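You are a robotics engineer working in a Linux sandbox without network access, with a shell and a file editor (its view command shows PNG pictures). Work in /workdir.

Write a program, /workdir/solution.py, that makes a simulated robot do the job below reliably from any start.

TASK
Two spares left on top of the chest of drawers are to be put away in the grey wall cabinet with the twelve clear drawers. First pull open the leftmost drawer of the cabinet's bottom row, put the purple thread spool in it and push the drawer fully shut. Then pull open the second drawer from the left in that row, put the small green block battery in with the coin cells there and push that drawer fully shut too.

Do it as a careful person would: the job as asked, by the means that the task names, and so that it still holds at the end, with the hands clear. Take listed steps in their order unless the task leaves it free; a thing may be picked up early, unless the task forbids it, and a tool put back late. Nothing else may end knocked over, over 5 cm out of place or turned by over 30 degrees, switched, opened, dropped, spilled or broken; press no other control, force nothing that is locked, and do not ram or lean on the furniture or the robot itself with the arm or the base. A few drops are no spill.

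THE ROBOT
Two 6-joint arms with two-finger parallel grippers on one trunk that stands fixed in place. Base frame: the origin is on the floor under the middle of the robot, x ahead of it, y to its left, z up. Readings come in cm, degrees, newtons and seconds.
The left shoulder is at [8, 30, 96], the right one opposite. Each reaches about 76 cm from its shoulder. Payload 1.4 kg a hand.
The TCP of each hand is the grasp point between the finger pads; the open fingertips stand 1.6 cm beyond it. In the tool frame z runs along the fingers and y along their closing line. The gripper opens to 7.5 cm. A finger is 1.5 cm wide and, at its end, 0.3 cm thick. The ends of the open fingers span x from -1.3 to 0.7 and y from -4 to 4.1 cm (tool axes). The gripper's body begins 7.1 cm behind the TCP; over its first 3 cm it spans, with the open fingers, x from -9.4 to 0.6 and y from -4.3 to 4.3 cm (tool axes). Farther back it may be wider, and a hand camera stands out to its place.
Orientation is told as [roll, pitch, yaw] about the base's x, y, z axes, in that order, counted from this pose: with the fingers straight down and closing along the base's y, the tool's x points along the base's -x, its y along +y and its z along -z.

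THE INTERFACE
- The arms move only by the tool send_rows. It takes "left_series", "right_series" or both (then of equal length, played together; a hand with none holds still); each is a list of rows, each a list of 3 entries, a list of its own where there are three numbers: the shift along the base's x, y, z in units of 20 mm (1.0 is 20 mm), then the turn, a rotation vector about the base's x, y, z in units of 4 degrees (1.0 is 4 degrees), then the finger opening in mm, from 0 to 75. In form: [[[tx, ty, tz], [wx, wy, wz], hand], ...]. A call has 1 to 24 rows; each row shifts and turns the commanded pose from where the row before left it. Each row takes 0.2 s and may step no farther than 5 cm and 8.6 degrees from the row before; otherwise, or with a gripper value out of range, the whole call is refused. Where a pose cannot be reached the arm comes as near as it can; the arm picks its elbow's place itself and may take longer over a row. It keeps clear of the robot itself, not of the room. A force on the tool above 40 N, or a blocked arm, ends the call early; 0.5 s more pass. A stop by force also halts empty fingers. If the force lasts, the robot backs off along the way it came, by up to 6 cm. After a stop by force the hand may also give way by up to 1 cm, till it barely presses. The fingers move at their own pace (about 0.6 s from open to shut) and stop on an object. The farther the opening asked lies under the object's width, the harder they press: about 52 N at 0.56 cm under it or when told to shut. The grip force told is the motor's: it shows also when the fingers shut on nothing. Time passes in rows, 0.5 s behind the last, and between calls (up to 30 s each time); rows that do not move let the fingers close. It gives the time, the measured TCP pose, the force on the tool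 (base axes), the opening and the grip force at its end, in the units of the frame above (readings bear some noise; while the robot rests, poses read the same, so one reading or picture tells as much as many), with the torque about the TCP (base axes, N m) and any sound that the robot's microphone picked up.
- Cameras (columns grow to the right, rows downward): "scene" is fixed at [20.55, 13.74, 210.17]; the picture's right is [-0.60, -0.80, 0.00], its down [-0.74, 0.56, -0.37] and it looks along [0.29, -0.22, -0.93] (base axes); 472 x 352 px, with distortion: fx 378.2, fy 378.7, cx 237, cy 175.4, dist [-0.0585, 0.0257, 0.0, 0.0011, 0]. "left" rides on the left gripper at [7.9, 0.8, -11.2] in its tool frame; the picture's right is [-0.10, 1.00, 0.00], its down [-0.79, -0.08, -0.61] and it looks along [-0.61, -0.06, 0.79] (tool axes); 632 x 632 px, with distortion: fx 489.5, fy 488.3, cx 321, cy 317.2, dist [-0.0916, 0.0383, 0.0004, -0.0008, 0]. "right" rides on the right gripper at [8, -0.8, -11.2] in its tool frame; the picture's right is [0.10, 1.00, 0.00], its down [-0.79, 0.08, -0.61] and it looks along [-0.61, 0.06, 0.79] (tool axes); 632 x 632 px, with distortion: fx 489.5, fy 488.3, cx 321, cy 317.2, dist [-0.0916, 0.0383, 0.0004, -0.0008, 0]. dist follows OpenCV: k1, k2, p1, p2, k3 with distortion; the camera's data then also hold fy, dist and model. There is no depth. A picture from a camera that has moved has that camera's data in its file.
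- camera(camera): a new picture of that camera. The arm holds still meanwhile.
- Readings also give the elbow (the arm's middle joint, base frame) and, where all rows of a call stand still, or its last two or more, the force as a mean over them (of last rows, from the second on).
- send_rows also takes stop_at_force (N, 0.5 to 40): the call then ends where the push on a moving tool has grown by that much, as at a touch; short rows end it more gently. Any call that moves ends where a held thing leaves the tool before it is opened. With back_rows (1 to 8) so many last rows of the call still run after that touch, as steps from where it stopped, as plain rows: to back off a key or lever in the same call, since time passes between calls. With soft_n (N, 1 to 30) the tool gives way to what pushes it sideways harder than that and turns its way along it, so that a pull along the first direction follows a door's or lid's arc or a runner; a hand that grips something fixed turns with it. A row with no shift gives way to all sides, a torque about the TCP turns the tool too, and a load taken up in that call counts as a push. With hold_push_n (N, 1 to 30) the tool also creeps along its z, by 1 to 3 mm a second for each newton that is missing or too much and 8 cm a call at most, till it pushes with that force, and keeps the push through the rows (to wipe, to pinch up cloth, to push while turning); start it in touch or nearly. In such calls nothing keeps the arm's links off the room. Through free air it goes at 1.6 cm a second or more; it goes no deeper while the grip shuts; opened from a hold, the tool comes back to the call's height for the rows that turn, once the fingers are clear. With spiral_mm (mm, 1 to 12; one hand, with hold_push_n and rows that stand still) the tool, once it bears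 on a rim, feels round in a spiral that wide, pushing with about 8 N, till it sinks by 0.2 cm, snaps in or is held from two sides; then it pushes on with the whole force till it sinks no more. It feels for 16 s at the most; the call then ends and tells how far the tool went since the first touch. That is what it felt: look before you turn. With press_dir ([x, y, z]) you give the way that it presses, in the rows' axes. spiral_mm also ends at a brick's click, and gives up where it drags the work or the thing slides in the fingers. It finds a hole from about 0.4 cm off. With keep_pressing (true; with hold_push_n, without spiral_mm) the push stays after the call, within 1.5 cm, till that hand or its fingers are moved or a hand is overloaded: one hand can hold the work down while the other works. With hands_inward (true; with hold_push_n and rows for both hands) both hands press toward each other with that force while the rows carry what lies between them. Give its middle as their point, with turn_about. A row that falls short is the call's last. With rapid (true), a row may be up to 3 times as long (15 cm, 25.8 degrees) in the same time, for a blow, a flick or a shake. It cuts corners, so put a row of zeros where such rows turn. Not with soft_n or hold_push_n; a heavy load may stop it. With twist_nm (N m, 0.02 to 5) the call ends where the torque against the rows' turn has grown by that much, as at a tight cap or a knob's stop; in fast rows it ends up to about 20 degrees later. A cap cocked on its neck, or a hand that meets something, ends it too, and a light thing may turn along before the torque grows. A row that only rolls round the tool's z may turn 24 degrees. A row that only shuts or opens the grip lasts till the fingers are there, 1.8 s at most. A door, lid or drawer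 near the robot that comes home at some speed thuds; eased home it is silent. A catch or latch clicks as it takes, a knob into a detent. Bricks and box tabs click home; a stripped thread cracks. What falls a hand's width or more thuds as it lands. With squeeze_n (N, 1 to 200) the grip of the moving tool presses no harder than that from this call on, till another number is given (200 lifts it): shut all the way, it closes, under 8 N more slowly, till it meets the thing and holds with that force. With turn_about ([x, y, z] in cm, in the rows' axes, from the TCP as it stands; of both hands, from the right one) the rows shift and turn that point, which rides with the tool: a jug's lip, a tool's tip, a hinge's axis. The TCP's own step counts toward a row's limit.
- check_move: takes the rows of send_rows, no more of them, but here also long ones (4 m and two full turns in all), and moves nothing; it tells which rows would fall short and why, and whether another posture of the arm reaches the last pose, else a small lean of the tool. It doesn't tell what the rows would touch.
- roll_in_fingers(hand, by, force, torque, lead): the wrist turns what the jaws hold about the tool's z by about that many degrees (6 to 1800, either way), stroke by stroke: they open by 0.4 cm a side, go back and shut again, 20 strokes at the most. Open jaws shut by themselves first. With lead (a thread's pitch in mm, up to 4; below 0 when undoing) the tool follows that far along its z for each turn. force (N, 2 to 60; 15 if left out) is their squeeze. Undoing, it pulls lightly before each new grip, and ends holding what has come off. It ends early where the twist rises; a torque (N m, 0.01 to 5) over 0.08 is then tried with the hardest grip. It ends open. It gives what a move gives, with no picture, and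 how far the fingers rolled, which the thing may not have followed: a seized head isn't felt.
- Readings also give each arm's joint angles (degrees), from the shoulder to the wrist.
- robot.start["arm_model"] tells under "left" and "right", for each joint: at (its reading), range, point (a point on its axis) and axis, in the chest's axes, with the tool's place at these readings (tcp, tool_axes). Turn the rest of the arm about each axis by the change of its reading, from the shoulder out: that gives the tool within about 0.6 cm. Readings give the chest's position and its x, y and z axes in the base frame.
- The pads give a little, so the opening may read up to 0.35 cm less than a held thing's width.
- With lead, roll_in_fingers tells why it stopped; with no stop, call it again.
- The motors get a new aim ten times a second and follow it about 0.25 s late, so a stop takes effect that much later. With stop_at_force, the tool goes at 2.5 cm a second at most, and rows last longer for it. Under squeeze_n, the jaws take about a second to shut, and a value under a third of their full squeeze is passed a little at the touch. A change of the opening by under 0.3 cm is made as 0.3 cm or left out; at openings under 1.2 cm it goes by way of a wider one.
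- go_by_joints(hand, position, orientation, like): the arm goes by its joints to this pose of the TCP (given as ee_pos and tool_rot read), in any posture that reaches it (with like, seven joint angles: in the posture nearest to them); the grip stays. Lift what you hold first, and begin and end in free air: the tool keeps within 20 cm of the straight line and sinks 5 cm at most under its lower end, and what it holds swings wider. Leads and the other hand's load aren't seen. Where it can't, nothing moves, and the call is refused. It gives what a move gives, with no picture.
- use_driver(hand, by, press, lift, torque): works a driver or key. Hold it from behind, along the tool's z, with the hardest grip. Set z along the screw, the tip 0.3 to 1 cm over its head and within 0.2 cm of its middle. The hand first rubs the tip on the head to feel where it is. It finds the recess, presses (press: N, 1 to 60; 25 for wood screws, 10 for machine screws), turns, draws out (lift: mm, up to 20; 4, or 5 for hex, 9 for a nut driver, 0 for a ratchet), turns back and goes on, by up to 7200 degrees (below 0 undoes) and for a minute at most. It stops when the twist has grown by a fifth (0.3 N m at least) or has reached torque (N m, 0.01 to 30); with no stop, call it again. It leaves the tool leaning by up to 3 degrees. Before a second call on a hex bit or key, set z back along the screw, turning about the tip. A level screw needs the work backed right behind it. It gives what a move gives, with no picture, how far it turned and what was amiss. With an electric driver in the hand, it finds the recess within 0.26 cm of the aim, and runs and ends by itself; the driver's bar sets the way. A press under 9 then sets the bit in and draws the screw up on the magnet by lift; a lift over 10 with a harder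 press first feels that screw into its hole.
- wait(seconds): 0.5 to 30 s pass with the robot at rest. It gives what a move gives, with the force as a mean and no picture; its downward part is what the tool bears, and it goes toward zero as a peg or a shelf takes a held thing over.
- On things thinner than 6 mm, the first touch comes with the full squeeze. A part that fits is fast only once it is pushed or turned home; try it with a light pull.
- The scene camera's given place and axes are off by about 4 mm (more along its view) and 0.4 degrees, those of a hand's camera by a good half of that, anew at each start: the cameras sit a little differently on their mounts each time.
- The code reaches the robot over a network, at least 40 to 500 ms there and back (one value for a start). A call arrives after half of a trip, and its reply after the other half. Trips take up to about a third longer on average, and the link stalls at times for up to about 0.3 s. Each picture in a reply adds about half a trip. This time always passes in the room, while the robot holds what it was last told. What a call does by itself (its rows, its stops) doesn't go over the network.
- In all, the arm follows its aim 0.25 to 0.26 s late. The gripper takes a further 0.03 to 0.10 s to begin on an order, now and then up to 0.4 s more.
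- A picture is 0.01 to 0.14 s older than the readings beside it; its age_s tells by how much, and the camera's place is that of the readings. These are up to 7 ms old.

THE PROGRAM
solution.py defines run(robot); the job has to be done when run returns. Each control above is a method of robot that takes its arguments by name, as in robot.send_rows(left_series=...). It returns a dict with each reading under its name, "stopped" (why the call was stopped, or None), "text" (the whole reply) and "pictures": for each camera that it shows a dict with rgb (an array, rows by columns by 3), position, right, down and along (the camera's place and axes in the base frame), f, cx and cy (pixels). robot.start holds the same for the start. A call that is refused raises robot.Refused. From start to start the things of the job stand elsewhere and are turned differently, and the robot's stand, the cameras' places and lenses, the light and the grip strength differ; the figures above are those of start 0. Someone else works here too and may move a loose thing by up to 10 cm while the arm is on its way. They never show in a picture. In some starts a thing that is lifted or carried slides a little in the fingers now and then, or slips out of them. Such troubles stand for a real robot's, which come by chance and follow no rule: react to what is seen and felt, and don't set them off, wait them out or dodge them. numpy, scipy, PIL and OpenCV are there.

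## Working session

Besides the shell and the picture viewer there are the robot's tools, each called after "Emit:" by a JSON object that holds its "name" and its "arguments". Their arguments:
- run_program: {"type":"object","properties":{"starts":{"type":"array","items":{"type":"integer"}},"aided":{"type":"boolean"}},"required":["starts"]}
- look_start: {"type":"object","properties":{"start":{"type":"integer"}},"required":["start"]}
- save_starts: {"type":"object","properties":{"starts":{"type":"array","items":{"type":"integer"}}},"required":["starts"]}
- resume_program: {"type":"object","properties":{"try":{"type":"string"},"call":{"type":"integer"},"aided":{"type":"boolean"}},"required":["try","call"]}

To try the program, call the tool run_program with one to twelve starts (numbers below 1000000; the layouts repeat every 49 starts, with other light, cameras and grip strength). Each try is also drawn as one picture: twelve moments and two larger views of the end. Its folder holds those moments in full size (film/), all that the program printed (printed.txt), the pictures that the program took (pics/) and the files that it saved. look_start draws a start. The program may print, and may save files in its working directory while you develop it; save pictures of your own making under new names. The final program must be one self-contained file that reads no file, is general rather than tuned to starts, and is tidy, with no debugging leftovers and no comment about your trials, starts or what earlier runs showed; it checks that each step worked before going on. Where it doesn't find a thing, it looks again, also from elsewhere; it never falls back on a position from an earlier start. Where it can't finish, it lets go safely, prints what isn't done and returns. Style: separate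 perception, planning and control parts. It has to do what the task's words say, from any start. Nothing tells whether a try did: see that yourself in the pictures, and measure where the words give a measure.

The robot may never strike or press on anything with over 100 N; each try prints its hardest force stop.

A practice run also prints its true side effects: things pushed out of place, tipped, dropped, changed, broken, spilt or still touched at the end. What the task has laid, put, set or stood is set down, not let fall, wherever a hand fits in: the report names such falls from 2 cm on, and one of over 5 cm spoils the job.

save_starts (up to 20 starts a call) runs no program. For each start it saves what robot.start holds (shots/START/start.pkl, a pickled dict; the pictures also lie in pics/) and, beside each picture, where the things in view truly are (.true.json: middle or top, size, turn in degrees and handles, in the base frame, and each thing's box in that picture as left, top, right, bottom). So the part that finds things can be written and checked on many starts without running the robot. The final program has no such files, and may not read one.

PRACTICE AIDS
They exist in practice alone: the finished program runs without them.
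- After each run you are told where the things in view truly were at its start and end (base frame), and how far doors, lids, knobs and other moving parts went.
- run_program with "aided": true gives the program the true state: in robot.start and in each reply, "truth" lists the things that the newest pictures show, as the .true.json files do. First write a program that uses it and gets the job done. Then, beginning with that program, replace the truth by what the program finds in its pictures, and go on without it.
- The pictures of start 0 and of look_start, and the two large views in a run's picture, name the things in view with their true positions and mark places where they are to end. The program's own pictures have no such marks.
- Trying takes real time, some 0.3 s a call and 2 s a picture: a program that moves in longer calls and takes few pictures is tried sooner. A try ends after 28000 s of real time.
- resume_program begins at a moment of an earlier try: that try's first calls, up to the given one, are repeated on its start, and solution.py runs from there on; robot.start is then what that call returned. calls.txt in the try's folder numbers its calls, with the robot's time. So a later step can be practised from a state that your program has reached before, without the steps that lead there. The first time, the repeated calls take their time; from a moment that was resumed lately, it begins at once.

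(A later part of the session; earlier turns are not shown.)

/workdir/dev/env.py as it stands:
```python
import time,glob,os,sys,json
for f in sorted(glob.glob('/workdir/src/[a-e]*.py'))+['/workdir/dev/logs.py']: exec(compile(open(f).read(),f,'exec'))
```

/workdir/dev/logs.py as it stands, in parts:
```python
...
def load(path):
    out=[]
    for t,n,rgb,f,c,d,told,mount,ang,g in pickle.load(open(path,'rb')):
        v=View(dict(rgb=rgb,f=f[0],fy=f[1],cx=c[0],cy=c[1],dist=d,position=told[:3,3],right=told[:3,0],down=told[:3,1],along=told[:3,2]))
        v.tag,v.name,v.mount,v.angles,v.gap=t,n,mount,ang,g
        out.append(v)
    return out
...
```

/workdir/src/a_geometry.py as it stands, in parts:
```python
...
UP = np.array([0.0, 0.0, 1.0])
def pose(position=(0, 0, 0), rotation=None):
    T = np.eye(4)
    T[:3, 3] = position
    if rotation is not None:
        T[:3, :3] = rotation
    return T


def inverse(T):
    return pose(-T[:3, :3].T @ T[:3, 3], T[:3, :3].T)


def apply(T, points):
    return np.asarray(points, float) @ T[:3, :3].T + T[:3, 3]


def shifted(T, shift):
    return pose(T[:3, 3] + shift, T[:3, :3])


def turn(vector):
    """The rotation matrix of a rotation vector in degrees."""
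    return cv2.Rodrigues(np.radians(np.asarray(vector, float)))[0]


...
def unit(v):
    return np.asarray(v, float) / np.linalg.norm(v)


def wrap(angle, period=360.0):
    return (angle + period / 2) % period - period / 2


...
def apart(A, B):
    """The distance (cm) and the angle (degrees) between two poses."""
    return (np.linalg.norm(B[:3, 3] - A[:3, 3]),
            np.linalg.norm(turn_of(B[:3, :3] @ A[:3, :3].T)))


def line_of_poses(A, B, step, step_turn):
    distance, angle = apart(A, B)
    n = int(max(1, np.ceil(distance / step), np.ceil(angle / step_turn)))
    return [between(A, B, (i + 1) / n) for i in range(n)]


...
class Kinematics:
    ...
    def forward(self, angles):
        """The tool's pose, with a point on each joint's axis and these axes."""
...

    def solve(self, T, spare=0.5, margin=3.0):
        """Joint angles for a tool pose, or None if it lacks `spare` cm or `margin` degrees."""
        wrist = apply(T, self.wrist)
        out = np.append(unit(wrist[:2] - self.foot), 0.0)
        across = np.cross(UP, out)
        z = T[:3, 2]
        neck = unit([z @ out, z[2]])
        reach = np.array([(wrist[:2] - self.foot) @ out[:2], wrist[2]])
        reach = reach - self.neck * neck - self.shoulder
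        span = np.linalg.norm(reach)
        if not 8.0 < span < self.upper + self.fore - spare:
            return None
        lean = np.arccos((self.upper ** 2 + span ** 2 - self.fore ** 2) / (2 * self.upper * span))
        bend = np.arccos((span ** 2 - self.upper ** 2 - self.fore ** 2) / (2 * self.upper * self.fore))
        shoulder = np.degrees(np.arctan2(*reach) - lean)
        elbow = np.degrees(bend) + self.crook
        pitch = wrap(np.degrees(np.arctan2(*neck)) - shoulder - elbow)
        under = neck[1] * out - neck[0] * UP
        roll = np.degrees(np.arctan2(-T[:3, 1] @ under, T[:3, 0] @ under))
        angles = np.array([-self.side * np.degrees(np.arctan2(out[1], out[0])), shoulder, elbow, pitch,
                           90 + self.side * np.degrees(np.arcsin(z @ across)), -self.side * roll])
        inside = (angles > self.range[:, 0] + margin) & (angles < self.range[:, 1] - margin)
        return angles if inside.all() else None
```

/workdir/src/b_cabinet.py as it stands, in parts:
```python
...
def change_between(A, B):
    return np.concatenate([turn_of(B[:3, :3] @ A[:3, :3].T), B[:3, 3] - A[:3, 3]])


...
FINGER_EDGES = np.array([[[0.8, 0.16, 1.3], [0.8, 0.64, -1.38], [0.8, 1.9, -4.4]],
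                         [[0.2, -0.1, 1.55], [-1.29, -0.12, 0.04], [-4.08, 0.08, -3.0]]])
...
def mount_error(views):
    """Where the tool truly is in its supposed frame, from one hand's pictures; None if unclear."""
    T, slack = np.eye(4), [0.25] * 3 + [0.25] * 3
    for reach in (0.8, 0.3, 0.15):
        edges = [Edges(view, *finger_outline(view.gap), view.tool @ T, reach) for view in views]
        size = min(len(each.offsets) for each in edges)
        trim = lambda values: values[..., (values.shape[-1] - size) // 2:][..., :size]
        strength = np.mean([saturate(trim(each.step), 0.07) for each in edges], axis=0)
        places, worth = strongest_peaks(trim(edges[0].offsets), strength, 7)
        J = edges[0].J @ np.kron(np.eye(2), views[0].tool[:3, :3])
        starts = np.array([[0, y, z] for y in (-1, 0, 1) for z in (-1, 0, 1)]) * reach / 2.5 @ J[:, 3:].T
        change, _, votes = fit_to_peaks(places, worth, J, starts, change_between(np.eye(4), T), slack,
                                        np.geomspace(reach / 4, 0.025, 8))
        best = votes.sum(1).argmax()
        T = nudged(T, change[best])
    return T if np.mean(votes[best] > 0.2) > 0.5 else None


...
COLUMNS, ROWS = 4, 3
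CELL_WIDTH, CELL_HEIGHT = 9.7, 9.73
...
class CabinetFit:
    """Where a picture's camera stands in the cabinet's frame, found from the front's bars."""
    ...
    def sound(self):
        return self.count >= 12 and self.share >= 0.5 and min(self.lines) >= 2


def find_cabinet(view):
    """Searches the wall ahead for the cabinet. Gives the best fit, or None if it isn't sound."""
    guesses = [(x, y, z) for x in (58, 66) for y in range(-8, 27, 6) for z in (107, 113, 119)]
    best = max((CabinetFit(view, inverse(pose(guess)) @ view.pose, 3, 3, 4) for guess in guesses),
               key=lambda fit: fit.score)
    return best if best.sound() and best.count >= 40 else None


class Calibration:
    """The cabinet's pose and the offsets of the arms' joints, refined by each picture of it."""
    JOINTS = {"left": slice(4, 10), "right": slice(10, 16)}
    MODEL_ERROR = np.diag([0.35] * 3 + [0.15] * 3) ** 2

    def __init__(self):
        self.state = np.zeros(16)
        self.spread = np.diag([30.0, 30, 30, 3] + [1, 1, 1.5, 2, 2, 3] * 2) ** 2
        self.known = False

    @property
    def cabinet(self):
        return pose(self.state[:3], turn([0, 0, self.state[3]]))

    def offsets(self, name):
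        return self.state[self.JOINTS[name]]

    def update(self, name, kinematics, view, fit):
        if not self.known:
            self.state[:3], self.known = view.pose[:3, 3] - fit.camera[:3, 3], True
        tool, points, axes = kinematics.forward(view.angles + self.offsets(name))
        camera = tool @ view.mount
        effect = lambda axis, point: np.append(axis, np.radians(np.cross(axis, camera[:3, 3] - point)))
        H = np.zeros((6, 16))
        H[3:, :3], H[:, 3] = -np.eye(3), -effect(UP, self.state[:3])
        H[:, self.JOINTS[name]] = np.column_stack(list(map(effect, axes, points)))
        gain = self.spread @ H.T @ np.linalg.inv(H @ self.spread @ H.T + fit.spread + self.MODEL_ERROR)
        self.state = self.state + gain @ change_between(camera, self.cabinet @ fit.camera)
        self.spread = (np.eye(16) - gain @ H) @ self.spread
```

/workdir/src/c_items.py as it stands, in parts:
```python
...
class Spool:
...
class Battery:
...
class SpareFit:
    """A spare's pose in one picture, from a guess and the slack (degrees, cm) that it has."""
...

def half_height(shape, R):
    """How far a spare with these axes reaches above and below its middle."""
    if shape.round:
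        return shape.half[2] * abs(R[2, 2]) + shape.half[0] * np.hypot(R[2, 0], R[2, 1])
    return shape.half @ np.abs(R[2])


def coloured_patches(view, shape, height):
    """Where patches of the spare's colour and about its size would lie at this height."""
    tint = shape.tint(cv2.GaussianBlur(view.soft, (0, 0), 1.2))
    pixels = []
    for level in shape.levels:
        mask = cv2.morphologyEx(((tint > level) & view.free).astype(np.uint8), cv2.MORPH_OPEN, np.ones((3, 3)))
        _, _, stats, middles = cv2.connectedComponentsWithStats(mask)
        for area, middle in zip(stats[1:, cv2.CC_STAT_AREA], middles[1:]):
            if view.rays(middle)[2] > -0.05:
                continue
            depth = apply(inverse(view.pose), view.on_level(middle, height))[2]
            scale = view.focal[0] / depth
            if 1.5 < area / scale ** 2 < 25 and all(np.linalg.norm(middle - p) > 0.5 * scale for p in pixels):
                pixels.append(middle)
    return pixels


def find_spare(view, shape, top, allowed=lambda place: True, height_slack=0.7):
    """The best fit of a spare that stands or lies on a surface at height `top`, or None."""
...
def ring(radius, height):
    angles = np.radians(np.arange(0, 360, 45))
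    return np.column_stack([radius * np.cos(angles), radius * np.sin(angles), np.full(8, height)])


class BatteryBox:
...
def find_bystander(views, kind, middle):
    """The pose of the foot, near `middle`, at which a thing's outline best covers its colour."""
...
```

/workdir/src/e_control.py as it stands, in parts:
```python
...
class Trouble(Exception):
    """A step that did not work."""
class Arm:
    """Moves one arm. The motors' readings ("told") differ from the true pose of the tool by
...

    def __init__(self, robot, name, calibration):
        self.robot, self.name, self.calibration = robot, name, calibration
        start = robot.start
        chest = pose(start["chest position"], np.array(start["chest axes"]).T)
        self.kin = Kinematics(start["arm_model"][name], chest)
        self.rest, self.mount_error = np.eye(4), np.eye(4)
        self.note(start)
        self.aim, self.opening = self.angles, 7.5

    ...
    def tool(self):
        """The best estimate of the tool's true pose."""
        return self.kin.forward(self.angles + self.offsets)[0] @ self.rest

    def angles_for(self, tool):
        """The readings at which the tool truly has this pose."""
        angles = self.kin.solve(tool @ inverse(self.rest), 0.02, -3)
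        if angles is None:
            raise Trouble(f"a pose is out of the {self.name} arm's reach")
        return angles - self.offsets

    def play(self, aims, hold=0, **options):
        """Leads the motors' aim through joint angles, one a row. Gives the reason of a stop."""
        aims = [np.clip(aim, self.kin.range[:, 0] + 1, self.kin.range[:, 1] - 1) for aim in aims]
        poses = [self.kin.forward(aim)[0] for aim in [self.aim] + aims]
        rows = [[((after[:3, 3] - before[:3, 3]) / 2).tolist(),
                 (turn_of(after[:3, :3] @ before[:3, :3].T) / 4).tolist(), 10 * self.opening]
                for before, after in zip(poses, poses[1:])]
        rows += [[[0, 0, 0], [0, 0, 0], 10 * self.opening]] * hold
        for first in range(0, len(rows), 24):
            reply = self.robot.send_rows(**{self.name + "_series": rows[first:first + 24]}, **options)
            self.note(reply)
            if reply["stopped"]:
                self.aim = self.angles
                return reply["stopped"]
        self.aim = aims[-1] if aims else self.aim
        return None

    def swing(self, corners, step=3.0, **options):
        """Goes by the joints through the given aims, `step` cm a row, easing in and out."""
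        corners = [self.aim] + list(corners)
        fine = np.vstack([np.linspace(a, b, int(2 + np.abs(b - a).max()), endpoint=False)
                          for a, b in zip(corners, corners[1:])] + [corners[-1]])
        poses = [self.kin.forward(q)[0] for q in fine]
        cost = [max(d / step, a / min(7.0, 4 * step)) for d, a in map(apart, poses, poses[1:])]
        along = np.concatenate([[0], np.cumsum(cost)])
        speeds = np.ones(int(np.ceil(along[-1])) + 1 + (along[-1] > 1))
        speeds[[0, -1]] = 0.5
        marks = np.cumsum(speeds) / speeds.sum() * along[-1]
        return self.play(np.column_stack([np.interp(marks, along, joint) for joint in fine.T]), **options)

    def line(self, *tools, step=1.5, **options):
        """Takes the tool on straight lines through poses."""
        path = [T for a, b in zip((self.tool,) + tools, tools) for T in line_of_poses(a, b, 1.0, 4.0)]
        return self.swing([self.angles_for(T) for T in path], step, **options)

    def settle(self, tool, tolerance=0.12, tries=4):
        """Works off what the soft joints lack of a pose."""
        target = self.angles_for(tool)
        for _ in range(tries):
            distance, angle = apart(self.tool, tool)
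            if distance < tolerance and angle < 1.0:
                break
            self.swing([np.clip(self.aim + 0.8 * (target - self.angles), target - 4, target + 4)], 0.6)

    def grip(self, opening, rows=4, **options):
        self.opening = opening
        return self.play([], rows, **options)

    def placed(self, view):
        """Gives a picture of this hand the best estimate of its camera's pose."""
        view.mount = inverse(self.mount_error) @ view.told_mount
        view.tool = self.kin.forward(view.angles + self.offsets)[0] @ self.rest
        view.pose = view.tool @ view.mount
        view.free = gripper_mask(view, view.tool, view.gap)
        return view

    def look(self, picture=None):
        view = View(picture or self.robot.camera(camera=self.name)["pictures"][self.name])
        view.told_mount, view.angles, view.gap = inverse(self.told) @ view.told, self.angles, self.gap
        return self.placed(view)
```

```bash
cd /workdir && cat > src/d_planning.py <<'E'


# ======================================================================================
# Planning: free room, routes, grasps and the way into a drawer
# A drawer's frame is the cabinet's, moved to the drawer's middle line and out with it.
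# ======================================================================================

TOP_HEIGHT = 86.0
TRAVEL = 12.5
TAB = np.array([-0.8, 0.0, 5.33])
FACE, INNER_FACE, INNER_BACK, INNER_HALF_WIDTH = 0.1, 0.35, 14.85, 4.15
FLOOR, RIM = 0.93, 9.1

FINGER_CORNER = np.array([0.8, 0.0, 1.35])
FINGER_END = 1.6
FINGER_BALLS = np.array([[0.35, 0.15, 1.0, 0.55], [-0.1, 0.25, 0.0, 0.9], [-0.2, 0.5, -1.6, 1.0],
                         [-1.7, 0.4, -1.6, 0.9], [-0.5, 1.0, -3.6, 1.3], [-3.0, 1.0, -3.8, 1.4],
                         [-0.6, 1.3, -5.8, 1.5], [-4.0, 1.3, -5.8, 1.6]])
HAND_BALLS = np.array([[x, y, -8.5, 1.9] for x in (-1.0, -4.4, -7.8) for y in (-4.0, 0.0, 4.0)]
                      + [[-4.4, 0, z, 3.2] for z in (-11.5, -15.0, -18.0)]
                      + [[8.1, y, -11.8, 1.6] for y in (-0.8, 0.8)] + [[x, 0, -12.5, 1.4] for x in (1, 4.5)])


class Solid:
    """A box with rounded edges."""

    def __init__(self, T, half, radius=0.0):
        self.into, self.half, self.radius = inverse(T), np.asarray(half, float), radius

    @staticmethod
    def spanning(T, low, high):
        return Solid(T @ pose(np.add(low, high) / 2), np.subtract(high, low) / 2)

    def distance(self, points):
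        beyond = np.abs(apply(self.into, points)) - self.half
        return np.linalg.norm(np.maximum(beyond, 0), axis=-1) + np.minimum(beyond.max(-1), 0) - self.radius


class Layout:
    """What is known of the room."""

    def __init__(self, calibration):
        self.calibration = calibration
        self.travel = [0.0] * COLUMNS
        self.bystanders, self.spares = {}, {}

    @property
    def cabinet(self):
        return self.calibration.cabinet

    @property
    def middle(self):
        """The middle of the part of the top that lies in front of the cabinet's left half."""
        return np.append(apply(self.cabinet, [-16.0, -8.0, 0.0])[:2], TOP_HEIGHT)

    def drawer(self, column):
        return self.cabinet @ pose([-self.travel[column], -(column + 0.5) * CELL_WIDTH, 0.0])

    def solids(self, without=None):
        """All that an arm keeps clear of. The room under the cabinet counts as taken."""
        width, height = COLUMNS * CELL_WIDTH, ROWS * CELL_HEIGHT
        solids = [Solid.spanning(np.eye(4), [-50, -150, 0], [150, 150, TOP_HEIGHT - 0.5])]
        if self.calibration.known:
            solids += [Solid.spanning(self.cabinet, [-1.7, -width - 0.6, -0.3], [16, 0.6, height + 0.6]),
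                       Solid.spanning(self.cabinet, [-2.3, -width, -40], [16, 0, -5]),
                       Solid.spanning(self.cabinet, [15, -150, -100], [50, 150, 100])]
        solids += [Solid.spanning(self.drawer(column), [-1.7, -4.5, 0.2], [15, 4.5, RIM])
                   for column in range(COLUMNS) if self.travel[column] > 0]
        solids += [Solid(T @ pose([0, 0, kind.half[2]]), kind.half, kind.radius)
                   for kind, T in self.bystanders.items()]
        return solids + [Solid(T, shape.half - 0.5, 0.5) for shape, T in self.spares.items()
                         if shape is not without]


def body_balls(kinematics, angles, gap, load=None):
    """Balls (x, y, z, radius) that cover an arm, its hand and a load at this pose in the tool's frame."""
    tool, joints, axes = kinematics.forward(angles)
    finger = FINGER_BALLS + [0, gap / 2, 0, 0]
    balls = [finger, finger * [1, -1, 1, 1], HAND_BALLS]
    if load is not None:
        balls.append(np.column_stack([apply(load, [[0, 0, -0.9], [0, 0, 0.9]]), [1.6, 1.6]]))
    balls = np.vstack(balls)
    wrist = apply(tool, kinematics.wrist)
    outward = axes[4] * np.sign(axes[4] @ np.cross(wrist - joints[3], np.cross(UP, wrist - joints[1])))
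    links = np.vstack([np.linspace(joints[1], joints[2], 7)[2:], np.linspace(joints[2], joints[3], 7)[1:],
                       (joints[3] + wrist) / 2, wrist, wrist + 3.5 * outward])
    return np.vstack([np.column_stack([apply(tool, balls[:, :3]), balls[:, 3]]),
                      np.column_stack([links, np.full(len(links), 3.8)])])


class FreeRoom:
    """Judges and plans an arm's moves, in true joint angles, among solids and the other arm's balls."""

    WANTED, LEAST = 3.0, 0.3

    def __init__(self, kinematics, solids, other_balls, gap, load=None):
        self.kin, self.solids, self.other, self.gap, self.load = kinematics, solids, other_balls, gap, load

    def clearances(self, postures):
        balls = np.array([body_balls(self.kin, angles, self.gap, self.load) for angles in postures])
        distances = [solid.distance(balls[..., :3]) for solid in self.solids]
        distances[0] = 2 * distances[0] - balls[..., 3]
        gaps = np.linalg.norm(balls[:, :, None, :3] - self.other[:, :3], axis=-1) - self.other[:, 3]
        return (np.min(distances + [gaps.min(-1) - 2.0], axis=0) - balls[..., 3]).min(axis=1)

    def leg(self, a, b):
        """The cost of going straight by the joints, and the least clearance on the way."""
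        length = np.linalg.norm((b - a) * [0.8, 0.8, 0.7, 0.4, 0.3, 0.15])
        postures = np.linspace(a, b, int(length / 2.0) + 2)
        clearances = self.clearances(postures)
        return length * (1 + 6 * np.mean(np.maximum(self.WANTED - clearances, 0) ** 2)), clearances.min()

    def waypoints(self, a, b):
        ends = [self.kin.forward(angles)[0] for angles in (a, b)]
        tools = [shifted(T, shift - back * unit(T[:3, 3] - np.append(self.kin.foot, T[2, 3])))
                 for T in ends for back in (0, 6, 12) for shift in (0 * UP, 6 * UP, 12 * UP)][1:]
        y = np.mean([T[1, 3] for T in ends] * 2 + [pose([0, self.kin.foot[1], 0])[1, 3]])
        tools += [pose([x, y, z], aim(dip, self.kin.bearing([x, y, z])))
                  for x in (28, 35, 42) for z in (102, 110, 118) for dip in (15, 45)]
        return [angles for angles in (self.kin.solve(T) for T in tools) if angles is not None]

    def route(self, a, b):
        """The corners of the best way from one posture to another, or None."""
        least = min(self.LEAST, self.clearances([a, b]).min() - 0.1)
        cost, clearance = self.leg(a, b)
        if clearance > min(self.WANTED, self.clearances([a, b]).min()) - 0.1:
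            return [b]
        options = [(cost, [b])] if clearance > least else []
        stops = self.waypoints(a, b)
        first = sorted(((*self.leg(a, stop), i) for i, stop in enumerate(stops)))
        last = {i: self.leg(stop, b) for i, stop in enumerate(stops)}
        first = [(cost, i) for cost, clearance, i in first if clearance > least]
        last = sorted((cost, i) for i, (cost, clearance) in last.items() if clearance > least)
        options += [(c + d + 3, [stops[i], b]) for c, i in first for d, j in last if i == j]
        for c, i in first[:5]:
            for d, j in last[:5]:
                cost, clearance = self.leg(stops[i], stops[j])
                if clearance > least:
                    options.append((c + cost + d + 6, [stops[i], stops[j], b]))
        return min(options, key=lambda option: option[0], default=(0, None))[1]


def heading_of(direction):
    return np.degrees(np.arctan2(direction[1], direction[0]))


def stands(T):
    return abs(T[2, 2]) > 0.8


class Grasp:
    """A grip with the fingers' ends on one end of a spare, so that it hangs far below them."""

    DEPTH = 1.0
    PLAY = 2.4

    def __init__(self, shape, T, dip, heading):
        self.shape, self.dip, self.heading, self.standing = shape, dip, heading, stands(T)
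        self.axes = aim(dip, heading)
        self.width = 2 * half_extent(shape, T[:3, :3], self.axes[:, 1])

    def tool(self, T, back=0.0):
        """The tool's pose for the spare at T, or so far back along the fingers."""
        ahead = turn([0, 0, self.heading])[:, 0]
        height = half_extent(self.shape, T[:3, :3], UP)
        if self.standing:
            corner = (height - self.DEPTH) * UP + (0.9 - 0.018 * self.dip) * ahead
        else:
            corner = max(0.55 - height, -0.8) * UP + (self.shape.half[2] - 1.05) * ahead
        return pose(T[:3, 3] + corner - self.axes @ (FINGER_CORNER + [0, 0, back]), self.axes)

    def lifted(self, T):
        return shifted(self.tool(T, 2.0), 4.0 * UP)


def grasp_options(shape, T, bearing):
    if not stands(T):
        headings = heading_of(T[:3, 2]) + np.array([0, 180])
        return [Grasp(shape, T, dip, heading) for heading in headings for dip in (90, 80, 70, 60)]
    headings = (bearing + np.arange(-60, 61, 10) if shape.round
                else heading_of(T[:3, 0]) + np.arange(0, 360, 90))
    return [Grasp(shape, T, dip, heading) for heading in headings if abs(wrap(heading - bearing)) < 95
            for dip in (30, 36, 44, 54, 66, 80)]


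def choose_grasp(room, shape, T):
    """The grasp with the most room round it and the least slant, and its cost; None if none is free."""
    bearing = room.kin.bearing(T[:3, 3])
    best, best_cost = None, np.inf
    for grasp in grasp_options(shape, T, bearing):
        tools = [grasp.tool(T, back) for back in (0.0, 2.0, 4.5, STAND_OFF)] + [grasp.lifted(T)]
        postures = [room.kin.solve(tool, 1.0, 4.0) for tool in tools]
        if any(angles is None for angles in postures):
            continue
        room.gap = grasp.width + grasp.PLAY
        clearance = room.clearances(postures).min()
        cost = (abs(grasp.dip - (30 if grasp.standing else 90)) / 12 + (wrap(grasp.heading - bearing) / 45) ** 2
                + 1.5 * max(2.5 - clearance, 0) ** 2)
        if clearance > -0.3 and cost < best_cost:
            best, best_cost = grasp, cost
    return best, best_cost


STAND_OFF = 7.0


def surface_points(shape):
    if shape.round:
        return np.vstack([ring(shape.half[0], z) for z in (-shape.half[2], shape.half[2])])
    return np.array([[x, y, z] for x in (-1, 1) for y in (-1, 1) for z in (-1, 1)]) * shape.half


class Release:
    """Where to let a held spare go in an open drawer: as low as the reach and the rim allow."""

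    OPENING = 0.9
    WALL_ROOM = 0.7

    def __init__(self, kinematics, drawer, shape, held, width, behind):
        self.kin, self.drawer, self.held = kinematics, drawer, held
        self.points = apply(held, surface_points(shape))
        z = np.arange(FINGER_CORNER[2], -9, -0.2)
        outer = np.interp(-z, -FINGER_EDGES[0, :, 2], FINGER_EDGES[0, :, 1]) + (width + self.OPENING) / 2
        self.underside = np.vstack([np.column_stack([np.full(len(z), FINGER_CORNER[0]), side * outer, z])
                                    for side in (-1, 1)])
        bearing = kinematics.bearing(drawer[:3, 3])
        self.fall, self.tool = np.inf, None
        for heading in np.linspace(0, bearing, 5):
            for dip in np.arange(45, 0, -1.0):
                tool, fall = self.lowest(dip, heading, behind)
                if self.reaches(tool):
                    if fall < self.fall:
                        self.fall, self.tool, self.dip, self.heading = fall, drawer @ tool, dip, heading
                    break

    def reaches(self, tool):
        return self.kin.solve(self.drawer @ tool, 0.45, 2.0) is not None

    def lowest(self, dip, heading, behind):
        """The tool's lowest pose in the drawer's frame with these axes, and the spare's fall from there."""
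        R = aim(dip, heading)
        points = self.points @ R.T
        middle = points.mean(0)
        x = INNER_FACE + max(behind - middle[0], self.WALL_ROOM - points[:, 0].min())
        underside = self.underside @ R.T + [x, -middle[1], 0]
        over_rim = (underside[:, 0] < INNER_FACE) | (np.abs(underside[:, 1]) > INNER_HALF_WIDTH - 0.2)
        z = RIM - underside[over_rim, 2].min()
        return pose([x, -middle[1], z], R), z + points[:, 2].min() - FLOOR

    def way_in(self):
        """Tool poses from in front of the drawer, over its rim and down to the release."""
        end = inverse(self.drawer) @ self.tool
        spot = apply(end, self.held[:3, 3])
        tools = []
        for height in np.linspace(RIM + 1.2, FLOOR + self.fall, 7)[:-1]:
            for dip in np.arange(self.dip, -15, -1.0):
                R = aim(dip, self.heading)
                xy = spot[:2] - (R @ self.held[:3, 3])[:2]
                tool = pose(np.append(xy, height - (self.points @ R[2]).min()), R)
                if self.reaches(tool):
                    break
            tools.append(tool)
        front = shifted(tools[0], -(spot[0] + 6.5) / np.cos(np.radians(self.heading)) * turn([0, 0, self.heading])[:, 0])
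        return [self.drawer @ tool for tool in [front] + tools + [end]]
E
python - <<'E'
s=open('/workdir/src/a_geometry.py').read()
s=s.replace('''    def solve(self, T,''','''    def bearing(self, point):
        return np.degrees(np.arctan2(point[1] - self.foot[1], point[0] - self.foot[0]))

    def solve(self, T,''')
open('/workdir/src/a_geometry.py','w').write(s)
s=open('/workdir/src/c_items.py').read()
a=s.index("def half_height");b=s.index("def coloured_patches")
s=s[:a]+'''def half_extent(shape, R, direction):
    """How far a spare with these axes reaches from its middle along a direction."""
    local = np.abs(direction @ R)
    return shape.half[2] * local[2] + shape.half[0] * np.hypot(*local[:2]) if shape.round else shape.half @ local


'''+s[b:]
s=s.replace("half_height(shape, R)","half_extent(shape, R, UP)")
open('/workdir/src/c_items.py','w').write(s)

s=open('/workdir/src/e_control.py').read()
a=s.index("    def swing(");b=s.index("    def grip(")
s=s[:a]+'''    def swing(self, corners, step=3.0, **options):
        """Goes by the joints through readings, `step` cm a row, easing in and out. The aim
        runs ahead of each moving joint by as much as its friction holds it back."""
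        corners = [self.goal] + list(corners)
        fine = np.vstack([np.linspace(a, b, int(2 + np.abs(b - a).max()), endpoint=False)
                          for a, b in zip(corners, corners[1:])] + [corners[-1]])
        poses = [self.kin.forward(q)[0] for q in fine]
        cost = [max(d / step, a / min(7.0, 4 * step)) for d, a in map(apart, poses, poses[1:])]
        along = np.concatenate([[0], np.cumsum(cost)])
        speeds = np.ones(int(np.ceil(along[-1])) + 2)
        speeds[[0, -1]] = 0.5
        marks = np.cumsum(speeds) / speeds.sum() * along[-1]
        lead, aims = self.aim - self.goal, []
        for angles in np.column_stack([np.interp(marks, along, joint) for joint in fine.T]):
            pull = np.clip((angles - self.goal) / self.DEAD_BAND * 2, -1, 1)
            lead = lead + np.abs(pull) * (self.bias + np.sign(pull) * self.DEAD_BAND - lead)
            aims.append(angles + lead)
            self.goal = angles
        return self.play(aims, **options)

    def line(self, *tools, step=1.5, **options):
        """Takes the tool on straight lines through poses."""
        path = [T for a, b in zip((self.tool,) + tools, tools) for T in line_of_poses(a, b, 1.0, 4.0)]
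        return self.swing([self.angles_for(T) for T in path], step, **options)

    def learn_bias(self):
        """After a move through free air: what the joints lack beyond their friction."""
        self.bias = self.bias + 0.4 * np.clip(self.goal - self.angles, -1.5, 1.5)

    def settle(self, tool, tolerance=0.1, tries=4):
        """Works off what the soft joints lack of a pose."""
        self.goal = self.angles_for(tool)
        for _ in range(tries):
            distance, angle = apart(self.tool, tool)
            if distance < tolerance and angle < 0.8:
                break
            lack = self.goal - self.angles
            way = np.sign(lack)
            lead = way * np.maximum(way * (self.aim - self.angles), way * self.bias + 0.8 * self.DEAD_BAND)
            aim = np.where(np.abs(lack) > 0.08, self.goal + np.clip(lead, -3, 3), self.aim)
            self.play(np.linspace(self.aim, aim, 4)[1:])

'''+s[b:]
s=s.replace('''    def __init__(self, robot, name, calibration):''','''    DEAD_BAND = np.array([0.3, 0.38, 0.48, 0.5, 0.42, 0.4])

    def __init__(self, robot, name, calibration):''')
s=s.replace("self.aim, self.opening = self.angles, 7.5","self.goal, self.aim, self.bias, self.opening = self.angles, self.angles, np.zeros(6), 7.5")
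s=s.replace("                self.aim = self.angles\n","                self.goal = self.aim = self.angles\n")
s=s.replace('''    def angles_for(self, tool):''','''    @property
    def posture(self):
        return self.angles + self.offsets

    def angles_for(self, tool):''').replace("return self.kin.forward(self.angles + self.offsets)[0] @ self.rest\n","return self.kin.forward(self.posture)[0] @ self.rest\n")
open('/workdir/src/e_control.py','w').write(s)
E
cat > src/f_task.py <<'E'


# ======================================================================================
# Control: the job
# ======================================================================================

class Job:
    def __init__(self, robot):
        self.robot = robot
        self.calibration = Calibration()
        self.layout = Layout(self.calibration)
        self.arms = [Arm(robot, name, self.calibration) for name in ("left", "right")]

    # ---- moving about ----

    def room(self, arm, without=None, load=None):
        other = self.arms[arm is self.arms[0]]
        return FreeRoom(arm.kin, self.layout.solids(without), body_balls(other.kin, other.posture, other.gap),
                        max(arm.gap, arm.opening), load)

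    def travel(self, arm, tool, load=None, step=3.0):
        """Takes an arm to a pose by a free way."""
        arm.rest = np.eye(4)
        corners = self.room(arm, load=load).route(arm.posture, arm.angles_for(tool) + arm.offsets)
        if corners is None:
            raise Trouble(f"the {arm.name} arm has no free way")
        stop = arm.swing([corner - arm.offsets for corner in corners], step)
        if stop:
            raise Trouble(stop)
        arm.learn_bias()

    def park(self, arm):
        self.travel(arm, pose([27, 32 * arm.kin.side, 110], aim(40)))

    def rise(self, arm):
        """From the low start pose: up, with the wrist tilting back from the cabinet."""
        place = arm.tool[:3, 3]
        arm.line(pose(place + [1, 0, 3.5], aim(75)), pose(place + [1, 0, 8.5], aim(62)),
                 pose(place + [-3, 0, 15], aim(52)), step=1.8)
        arm.learn_bias()

    # ---- looking ----

    def sight_cabinet(self, arm, slack=1.0):
        """Corrects the arm's idea of where it is from a picture of the cabinet's front."""
        view = arm.look()
        fit = CabinetFit(view, inverse(self.layout.cabinet) @ view.pose, 1.5 * slack, 0.7 * slack, 1 + slack)
        if not fit.sound():
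            return False
        self.calibration.update(arm.name, arm.kin, view, fit)
        arm.rest = inverse(arm.kin.forward(arm.posture)[0]) @ self.layout.cabinet @ fit.camera @ inverse(view.mount)
        return True

    def find_bearings(self):
        """Finds the cabinet, and with it and the fingers, the errors of the arms and cameras."""
        views = {arm: [arm.look(self.robot.start["pictures"][arm.name])] for arm in self.arms}
        for arm in self.arms:
            self.rise(arm)
            self.travel(arm, pose([28, 24 * arm.kin.side, 118], aim(15, -22 * arm.kin.side)))
            views[arm].append(arm.look())
            error = mount_error(views[arm])
            arm.mount_error = np.eye(4) if error is None else error
        for arm in self.arms:
            view = arm.placed(views[arm][-1])
            fit = find_cabinet(view)
            if fit:
                self.calibration.begin(view.pose[:3, 3] - fit.camera[:3, 3])
                break
        else:
            raise Trouble("the cabinet was not found")

    def survey(self):
        views = []
        for arm in self.arms:
            side = arm.kin.side
            for place, dip, heading in (([-25, -6 + 13 * side, 1], 20, -22), ([-21, -6 + 7 * side, 7], 24, -26)):
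                self.travel(arm, pose(apply(self.layout.cabinet, place), aim(dip, heading * side)))
                self.sight_cabinet(arm, 2.5)
            for y, heading in ((10, -20), (20, -8)):
                self.travel(arm, pose([25, self.layout.middle[1] + 2 + y * side, 110], aim(62, heading * side)))
                views.append((arm, arm.look()))
            self.park(arm)
        views = [arm.placed(view) for arm, view in views]
        for kind in (BatteryBox, SprayBottle):
            foot = find_bystander(views, kind, self.layout.middle)
            if foot is not None:
                self.layout.bystanders[kind] = foot
        for shape in (SPOOL, BATTERY):
            fits = [fit for fit in (self.search(view, shape) for view in views) if fit]
            if fits:
                self.layout.spares[shape] = max(fits, key=lambda fit: fit.score * fit.seen).pose

    def search(self, view, shape):
        def on_top(place):
            local = apply(inverse(self.layout.cabinet), place)
            box = self.layout.bystanders.get(BatteryBox)
            in_box = box is not None and np.all(np.abs(apply(inverse(box), place)[:2]) < BatteryBox.half[:2])
            return -40 < local[0] < 8 and -50 < local[1] < 35 and not in_box
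        fit = find_spare(view, shape, TOP_HEIGHT, on_top)
        return fit if fit and fit.score > 0.55 and fit.seen > 0.8 else None

    # ---- the drawer ----

    def open_drawer(self, arm, column):
        side = arm.kin.side
        at_tab = lambda x, y=0.0: self.layout.drawer(column) @ pose(TAB + [x, y * side, 0], aim(0, -10 * side, 90 * side))
        arm.opening = 3.0
        self.travel(arm, at_tab(-8, 1))
        self.sight_cabinet(arm)
        arm.line(at_tab(-4, 0.5))
        self.sight_cabinet(arm)
        arm.line(at_tab(-1.2), step=0.8)
        arm.settle(at_tab(-1.2), 0.15)
        arm.grip(0.0)
        if not 0.1 < arm.gap < 0.6:
            raise Trouble("the drawer's tab was missed")
        start = arm.tool
        outward = -self.layout.cabinet[:3, 0]
        pulled = lambda: (arm.tool - start)[:3, 3] @ outward
        reach = TRAVEL + 0.5
        arm.line(shifted(start, (reach - 2) * outward), step=0.8)
        for _ in range(6):
            arm.swing([arm.angles_for(shifted(start, reach * outward))], 0.4)
            if pulled() > TRAVEL - 0.1:
                break
            reach += min(TRAVEL + 0.3 - pulled(), 1.0)
        self.layout.travel[column] = min(pulled(), TRAVEL)
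        arm.swing([arm.angles_for(shifted(start, self.layout.travel[column] * outward))], 0.5)
        arm.grip(3.0, 3)
        arm.line(at_tab(-6.5, 0.5))

    def shut_drawer(self, arm, column):
        heading = arm.kin.bearing(self.layout.drawer(column)[:3, 3]) / 2.5
        def at_face(x):
            axes = aim(3, heading)
            return self.layout.drawer(column) @ pose([FACE + x, 0, 7.0] - axes @ [0.5, 0, FINGER_END], axes)
        arm.opening = 0.0
        self.travel(arm, at_face(-5.5))
        self.sight_cabinet(arm)
        arm.line(at_face(-2.2))
        arm.settle(at_face(-2.2), 0.2, 2)
        arm.line(at_face(self.layout.travel[column] - 2.0), step=0.8)
        self.layout.travel[column] = 0.0
        beyond = 0.6
        for _ in range(5):
            arm.line(at_face(beyond), step=0.35, hold=1)
            self.sight_cabinet(arm)
            lacking = (at_face(0.0) - arm.tool)[:3, 3] @ self.layout.cabinet[:3, 0]
            print("shut lacking", lacking, arm.force)
            if lacking < 0.15:
                break
            beyond += min(lacking + 0.3, 1.0)
        arm.line(at_face(-7.0))

    # ---- the spare ----

    def refit(self, arm, shape, guess, slack=1.0):
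        fit = SpareFit(arm.look(), shape, guess, [1.5, 1.5, 4, slack, slack, slack], 1.2 * slack)
        return fit if fit.score > 0.45 else None

    def overlook(self, arm, shape):
        place = self.layout.spares[shape][:3, 3]
        heading = arm.kin.bearing(place)
        arm.opening = 7.5
        self.travel(arm, pose(place + turn([0, 0, heading]) @ [-10, 0, 13], aim(58, heading)))
        fit = self.search(arm.look(), shape)
        if fit is None:
            raise Trouble("not found")
        self.layout.spares[shape] = fit.pose

    def pick(self, arm, shape):
        """Takes the spare. Gives its pose in the tool's frame, or None if it has to be looked for anew."""
        T = self.layout.spares[shape]
        grasp, _ = choose_grasp(self.room(arm, shape), shape, T)
        if grasp is None:
            raise Trouble(f"the {shape.name} can't be reached")
        print("grasp", grasp.dip, grasp.heading, grasp.width, _)
        arm.opening = grasp.width + grasp.PLAY
        self.travel(arm, grasp.tool(T, STAND_OFF))
        for back in (3.0, 0.0, 0.0, 0.0):
            fit = self.refit(arm, shape, T)
            if fit is None or apart(fit.pose, T)[0] > 2.0:
                arm.line(grasp.tool(T, STAND_OFF))
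                return None
            T = self.layout.spares[shape] = fit.pose
            error = grasp.tool(T)[:3, 3] - arm.tool[:3, 3]
            print("  fit", round(fit.score, 2), T[:3, 3], error)
            if abs(error[2]) < 0.13 and np.linalg.norm(error) < 0.3:
                break
            if np.linalg.norm(error) > 1.0:
                arm.line(grasp.tool(T, back), step=1.0)
            if back == 0:
                arm.settle(grasp.tool(T))
        arm.grip(0.0, 5)
        held = inverse(arm.tool) @ T
        arm.line(shifted(arm.tool, UP), grasp.lifted(T), step=0.8)
        del self.layout.spares[shape]
        return self.check_hold(arm, shape, held)

    def check_hold(self, arm, shape, held):
        fit = SpareFit(arm.look(), shape, arm.tool @ held, [8, 8, 8, 0.5, 0.5, 0.5], 0.8)
        now = inverse(arm.tool) @ fit.pose
        print("hold", arm.gap, round(fit.score, 2), now[:3, 3], change_between(held, now))
        return now if fit.score > 0.4 else held

    def put_in(self, arm, shape, column, held, behind):
        plan = lambda: Release(arm.kin, self.layout.drawer(column), shape, held, arm.gap, behind)
        self.travel(arm, plan().way_in()[0], held, 2.0)
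        self.sight_cabinet(arm)
        held = self.check_hold(arm, shape, held)
        arm.line(*plan().way_in()[:2], step=1.0)
        self.sight_cabinet(arm)
        release = plan()
        way = release.way_in()
        print("release", release.fall, release.dip, release.heading)
        arm.settle(way[1], 0.25, 2)
        arm.line(*way[2:], step=0.6)
        self.sight_cabinet(arm)
        print("  lack", change_between(arm.tool, release.tool), arm.force)
        arm.settle(release.tool, 0.2, 2)
        print("  lack", change_between(arm.tool, release.tool), arm.force)
        self.check_hold(arm, shape, held)
        arm.grip(arm.gap + Release.OPENING, 4)
        arm.look()
        arm.line(shifted(arm.tool @ pose([0, 0, -2.0]), 0.7 * UP), shifted(arm.tool @ pose([0, 0, -behind - 7]), 0.7 * UP), step=1.2)
        arm.look()

    def put_away(self, shape, column, behind):
        arm = min(self.arms, key=lambda arm: abs(self.layout.drawer(column)[1, 3] - arm.kin.foot[1]))
        self.open_drawer(arm, column)
        for _ in range(4):
            self.overlook(arm, shape)
            held = self.pick(arm, shape)
            if held is not None:
                break
        self.put_in(arm, shape, column, held, behind)
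        self.shut_drawer(arm, column)
        self.park(arm)


SPOOL, BATTERY = Spool(), Battery()


def run(robot):
    job = Job(robot)
    job.find_bearings()
    job.survey()
    job.put_away(SPOOL, 0, 2.4)
    job.put_away(BATTERY, 1, 6.5)
E
python - <<'E'
s=open('/workdir/src/b_cabinet.py').read()
s=s.replace('''    def update(self, name, kinematics, view, fit):
        if not self.known:
            self.state[:3], self.known = view.pose[:3, 3] - fit.camera[:3, 3], True
''','''    def begin(self, position):
        self.state[:3], self.known = position, True

    def update(self, name, kinematics, view, fit):
''').replace("np.diag([30.0, 30, 30, 3] + [1, 1, 1.5, 2, 2, 3] * 2) ** 2","np.diag([3.0, 3, 3, 1] + [0.8, 0.8, 1.0, 1.5, 2, 3] * 2) ** 2").replace("self.state = np.zeros(16)","self.state = np.array([0.0] * 4 + [0, -0.4, 1.0, 0, 0, 0] * 2)")
s=s.replace("return self.count >= 12 and self.share >= 0.5","return self.count >= 9 and self.share >= 0.5")
open('/workdir/src/b_cabinet.py','w').write(s)
E
cat > build.sh <<'E'
#!/bin/sh
# build.sh [dev]
cd /workdir; cat src/a_geometry.py src/b_cabinet.py src/c_items.py src/d_planning.py src/e_control.py src/f_task.py > solution.py
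[ "$1" = dev ] && cat dev/tail.py >> solution.py
python -c "import solution"
E
chmod +x build.sh; sed -i 's/\[a-e\]/[a-f]/' dev/env.py; ./build.sh dev
cat > dev/t11.py <<'E'
exec(open('dev/env.py').read())
class R: pass
for st in range(40):
    r=R();r.start=pickle.load(open(f'shots/{st}/start.pkl','rb'))
    T={t['name']:t for t in json.load(open(f'shots/{st}/pics/000_scene.true.json'))['things']}
    j=Job(r);j.calibration.state[4:]=0;j.calibration.begin(np.array(T['bottom left parts cabinet drawer']['handles'][0])+[.8,4.85,-5.33])
    P=lambda n,z=None:pose(T[n]['centre'][:2]+[z or T[n]['centre'][2]],turn([0,0,T[n]['yaw']]))
    L=j.layout;L.bystanders={BatteryBox:P('used battery box',86)@pose(rotation=turn([0,0,0])),SprayBottle:P('flux remover bottle',86)}
    L.spares={SPOOL:P('thread spool'),BATTERY:P('block battery')}
    for a in j.arms:a.angles=a.angles_for(pose([27,32*a.kin.side,110],aim(40)))
    out=[]
    for sh,c,b in((SPOOL,0,2.4),(BATTERY,1,6.5)):
        L.travel=[0]*4;L.travel[c]=12.5
        for a in j.arms:
            t=time.time();g,cost=choose_grasp(j.room(a,sh),sh,L.spares[sh])
            if g is None: out.append(a.name[0]+' none');continue
            held=inverse(g.tool(L.spares[sh]))@L.spares[sh]
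            rl=Release(a.kin,L.drawer(c),sh,held,g.width,b)
            out.append('%s d%d h%+4d c%4.1f f%.1f d%2d'%(a.name[0],g.dip,wrap(g.heading-a.kin.bearing(L.spares[sh][:3,3])),cost,rl.fall,getattr(rl,'dip',-1)))
        del L.spares[sh]
    print(st,L.cabinet[:2,3],' | '.join(out))
q=j.arms[0].angles;print(body_balls(j.arms[0].kin,q,3)[-3:])
E
python dev/t11.py
```

```text
0 [64.8   6.45] l d30 h  +0 c 0.0 f3.8 d17 | r d30 h  +0 c 0.0 f3.9 d16 | l d30 h +26 c 0.4 f4.2 d 5 | r d36 h +30 c 1.5 f2.1 d20
1 [64.8   6.45] l d30 h  +0 c 0.0 f3.8 d17 | r d30 h  +0 c 0.0 f4.0 d15 | l d30 h  +6 c 0.0 f4.2 d 5 | r d44 h +18 c 1.4 f2.3 d19
2 [64.8   1.45] l d30 h  +0 c 0.0 f4.0 d14 | r d30 h  +0 c 0.0 f3.7 d19 | l d30 h -42 c 0.9 finf d-1 | r d30 h -33 c 0.6 f1.6 d24
3 [64.8   6.45] l d30 h +30 c 0.5 f3.9 d14 | r d30 h -10 c 0.0 f3.9 d16 | l d30 h -39 c 0.8 f4.2 d 5 | r d30 h -18 c 0.2 f2.1 d20
4 [59.8   1.45] l d30 h  +0 c 0.0 f3.9 d17 | r d30 h  +0 c 0.0 f3.5 d22 | l d30 h -30 c 0.5 f4.1 d 7 | r d30 h -28 c 0.4 f0.4 d32
5 [64.8  11.35] l d30 h  +0 c 0.0 f3.7 d19 | r d30 h  +0 c 0.0 f4.1 d12 | l d30 h  +9 c 0.0 f3.6 d11 | r d30 h -71 c 2.5 f2.8 d15
6 [64.8   6.45] l d30 h  +0 c 0.0 f3.9 d14 | r d30 h  +0 c 0.0 f4.0 d13 | l d30 h -32 c 0.5 f4.2 d 5 | r d54 h -11 c 4.7 f2.4 d21
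7 [64.8   6.45] l d30 h  +0 c 0.0 f3.8 d17 | r d30 h  +0 c 0.0 f4.0 d15 | l d30 h +34 c 0.6 f4.0 d 5 | r d30 h -36 c 0.7 f2.1 d20
8 [64.8  16.45] l d30 h  +0 c 0.0 f3.5 d24 | r none | l d30 h  -6 c 0.0 f3.0 d13 | r d30 h  +1 c 0.0 f3.7 d 9
9 [64.8   6.45] l d30 h  +0 c 0.0 f3.8 d17 | r d30 h  +0 c 0.0 f4.0 d15 | l d30 h +14 c 0.1 f4.0 d 5 | r d30 h -58 c 1.7 f2.1 d20
10 [64.8   6.45] l d30 h  +0 c 0.0 f3.8 d17 | r d30 h  +0 c 0.0 f4.0 d15 | l d30 h  +6 c 0.0 f4.2 d 5 | r d30 h -68 c 2.3 f2.3 d18
11 [64.8  16.45] l d30 h  +0 c 0.0 f3.5 d24 | r d30 h -40 c 0.8 f4.3 d 7 | l d30 h -36 c 0.7 f3.0 d13 | r d66 h +59 c 4.8 f4.3 d13
12 [59.8   6.45] l d30 h -40 c 1.0 f3.7 d20 | r d36 h -20 c 1.3 f3.7 d16 | l d30 h  +7 c 0.0 f3.7 d11 | r d36 h -73 c 3.2 f1.3 d26
13 [64.8   1.45] l d30 h  +0 c 0.0 f4.0 d14 | r d30 h  +0 c 0.0 f3.8 d16 | l d30 h +25 c 2.0 finf d-1 | r d30 h -41 c 2.5 f1.7 d23
14 [59.8   1.45] l d30 h  +0 c 0.0 f3.9 d17 | r d30 h  +0 c 0.0 f3.5 d22 | l d30 h -24 c 0.3 f4.1 d 7 | r d44 h -16 c 2.2 f0.4 d32
15 [64.8  16.45] l d30 h  +0 c 0.0 f3.5 d24 | r d30 h -20 c 0.4 f4.3 d 7 | l d30 h -43 c 1.0 f3.2 d11 | r d30 h -36 c 0.7 f3.4 d 9
16 [64.8  11.35] l d30 h  +0 c 0.0 f3.7 d19 | r d30 h  +0 c 0.0 f4.1 d10 | l d30 h +27 c 0.4 f3.6 d11 | r d30 h -53 c 1.4 f2.8 d15
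17 [64.8   6.45] l d30 h  +0 c 0.0 f3.8 d17 | r d30 h  +0 c 0.0 f4.0 d15 | l d30 h +36 c 0.9 f4.0 d 5 | r d30 h -35 c 0.8 f2.1 d20
18 [64.8  16.45] l d30 h  +0 c 0.0 f3.5 d24 | r d30 h +20 c 0.4 f4.3 d 6 | l d30 h -32 c 0.5 f3.2 d11 | r d30 h -27 c 0.4 f3.4 d 9
19 [64.8  16.45] l d30 h  +0 c 0.0 f3.5 d24 | r d30 h +20 c 0.2 f4.3 d 7 | l d30 h +27 c 0.4 f3.2 d11 | r d30 h +31 c 0.5 f3.4 d 9
20 [64.8   6.45] l d30 h  +0 c 0.0 f3.8 d17 | r d30 h  +0 c 0.0 f4.0 d15 | l d30 h +42 c 0.9 f4.2 d 5 | r d30 h -32 c 0.5 f2.3 d18
21 [64.8  16.45] l d30 h +50 c 1.3 f3.5 d24 | r d30 h -30 c 0.5 f4.3 d 7 | l d30 h  +7 c 0.0 f3.2 d11 | r d36 h +11 c 1.2 f3.5 d11
22 [64.8   6.45] l d30 h  +0 c 0.0 f3.8 d17 | r d30 h  +0 c 0.0 f4.0 d15 | l d30 h -44 c 1.0 f4.0 d 5 | r d30 h -28 c 0.4 f2.3 d18
23 [64.8   6.45] l d30 h  +0 c 0.0 f3.8 d17 | r d30 h  +0 c 0.0 f3.9 d16 | l d30 h -16 c 0.1 f4.0 d 5 | r d54 h  -8 c 2.3 f2.8 d19
24 [64.8   6.45] l d30 h  +0 c 0.0 f3.8 d14 | r d30 h  +0 c 0.0 f4.0 d15 | l d30 h -31 c 0.5 f4.2 d 5 | r d30 h -10 c 0.1 f2.1 d20
25 [64.8   6.45] l d36 h +30 c 1.1 f3.8 d17 | r d36 h -30 c 1.2 f3.9 d16 | l d30 h  -4 c 0.0 f4.2 d 5 | r d36 h  +3 c 0.7 f2.1 d20
26 [64.8   6.45] l d30 h +10 c 0.1 f3.8 d17 | r d30 h -40 c 1.0 f4.0 d15 | l d30 h -11 c 0.1 f4.2 d 5 | r d30 h  -3 c 0.0 f2.1 d20
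27 [64.8  16.45] l d30 h  +0 c 0.0 f3.5 d24 | r d30 h -30 c 0.7 f4.3 d 7 | l d30 h +11 c 0.1 f3.0 d13 | r d30 h +17 c 0.2 f3.7 d 9
28 [64.8  11.35] l d30 h  +0 c 0.0 f3.7 d19 | r d30 h  +0 c 0.0 f4.1 d10 | l d30 h +33 c 0.6 f3.6 d11 | r d30 h -37 c 0.7 f2.8 d15
29 [64.8  16.45] l d30 h  +0 c 0.0 f3.5 d24 | r d36 h -20 c 1.4 f4.3 d 7 | l d30 h -20 c 0.2 f3.2 d11 | r d36 h -16 c 0.8 f3.5 d11
30 [64.8   6.45] l d30 h +10 c 0.4 f3.8 d14 | r d30 h -50 c 1.5 f4.0 d15 | l d30 h  -1 c 0.0 f4.0 d 5 | r d36 h +14 c 0.6 f2.4 d18
31 [64.8   6.45] l d30 h  +0 c 0.0 f3.8 d14 | r d30 h  +0 c 0.0 f3.9 d16 | l d30 h  +9 c 0.0 f4.0 d 5 | r d30 h -62 c 2.0 f2.1 d20
32 [64.8   6.45] l d30 h  +0 c 0.0 f3.8 d17 | r d30 h  +0 c 0.0 f4.0 d15 | l d30 h +23 c 0.3 f4.2 d 5 | r d30 h -47 c 1.1 f2.3 d18
33 [59.8   1.45] l d30 h  +0 c 0.0 f3.9 d17 | r d30 h -10 c 0.0 f3.5 d22 | l d30 h +12 c 0.1 f3.9 d 7 | r d66 h +16 c 3.1 f1.4 d32
34 [64.8   6.45] l d30 h  +0 c 0.0 f3.8 d17 | r d30 h  +0 c 0.0 f4.0 d15 | l d30 h  -8 c 0.0 f4.2 d 5 | r d30 h  +0 c 0.0 f2.1 d20
35 [59.8  11.35] l d30 h +20 c 3.0 f3.5 d25 | r d30 h -40 c 2.6 f4.0 d13 | l d30 h  -5 c 0.0 f3.2 d11 | r d36 h  +3 c 0.6 f2.0 d20
36 [64.8   6.45] l d30 h  +0 c 0.0 f3.8 d17 | r d30 h  +0 c 0.0 f4.0 d15 | l d30 h +25 c 0.3 f4.0 d 5 | r d30 h -53 c 1.4 f2.1 d20
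37 [64.8   6.45] l d30 h  +0 c 0.0 f3.8 d17 | r d30 h -20 c 0.2 f4.0 d15 | l d30 h -43 c 0.9 f4.0 d 5 | r d30 h -40 c 0.8 f2.3 d18
38 [64.8   6.45] l d30 h  +0 c 0.0 f3.9 d14 | r d30 h  +0 c 0.0 f3.9 d16 | l d30 h -15 c 0.1 f4.0 d 5 | r d66 h +81 c 6.3 f3.0 d21
39 [64.8   6.45] l d30 h  +0 c 0.0 f3.8 d17 | r d30 h  +0 c 0.0 f4.0 d15 | l d30 h +39 c 0.8 f4.0 d 5 | r d30 h -36 c 0.7 f2.1 d20
[[ 14.32  31.5  126.47   3.8 ]
 [ 17.09  32.   124.07   3.8 ]
 [ 19.33  32.41 126.73   3.8 ]]
```

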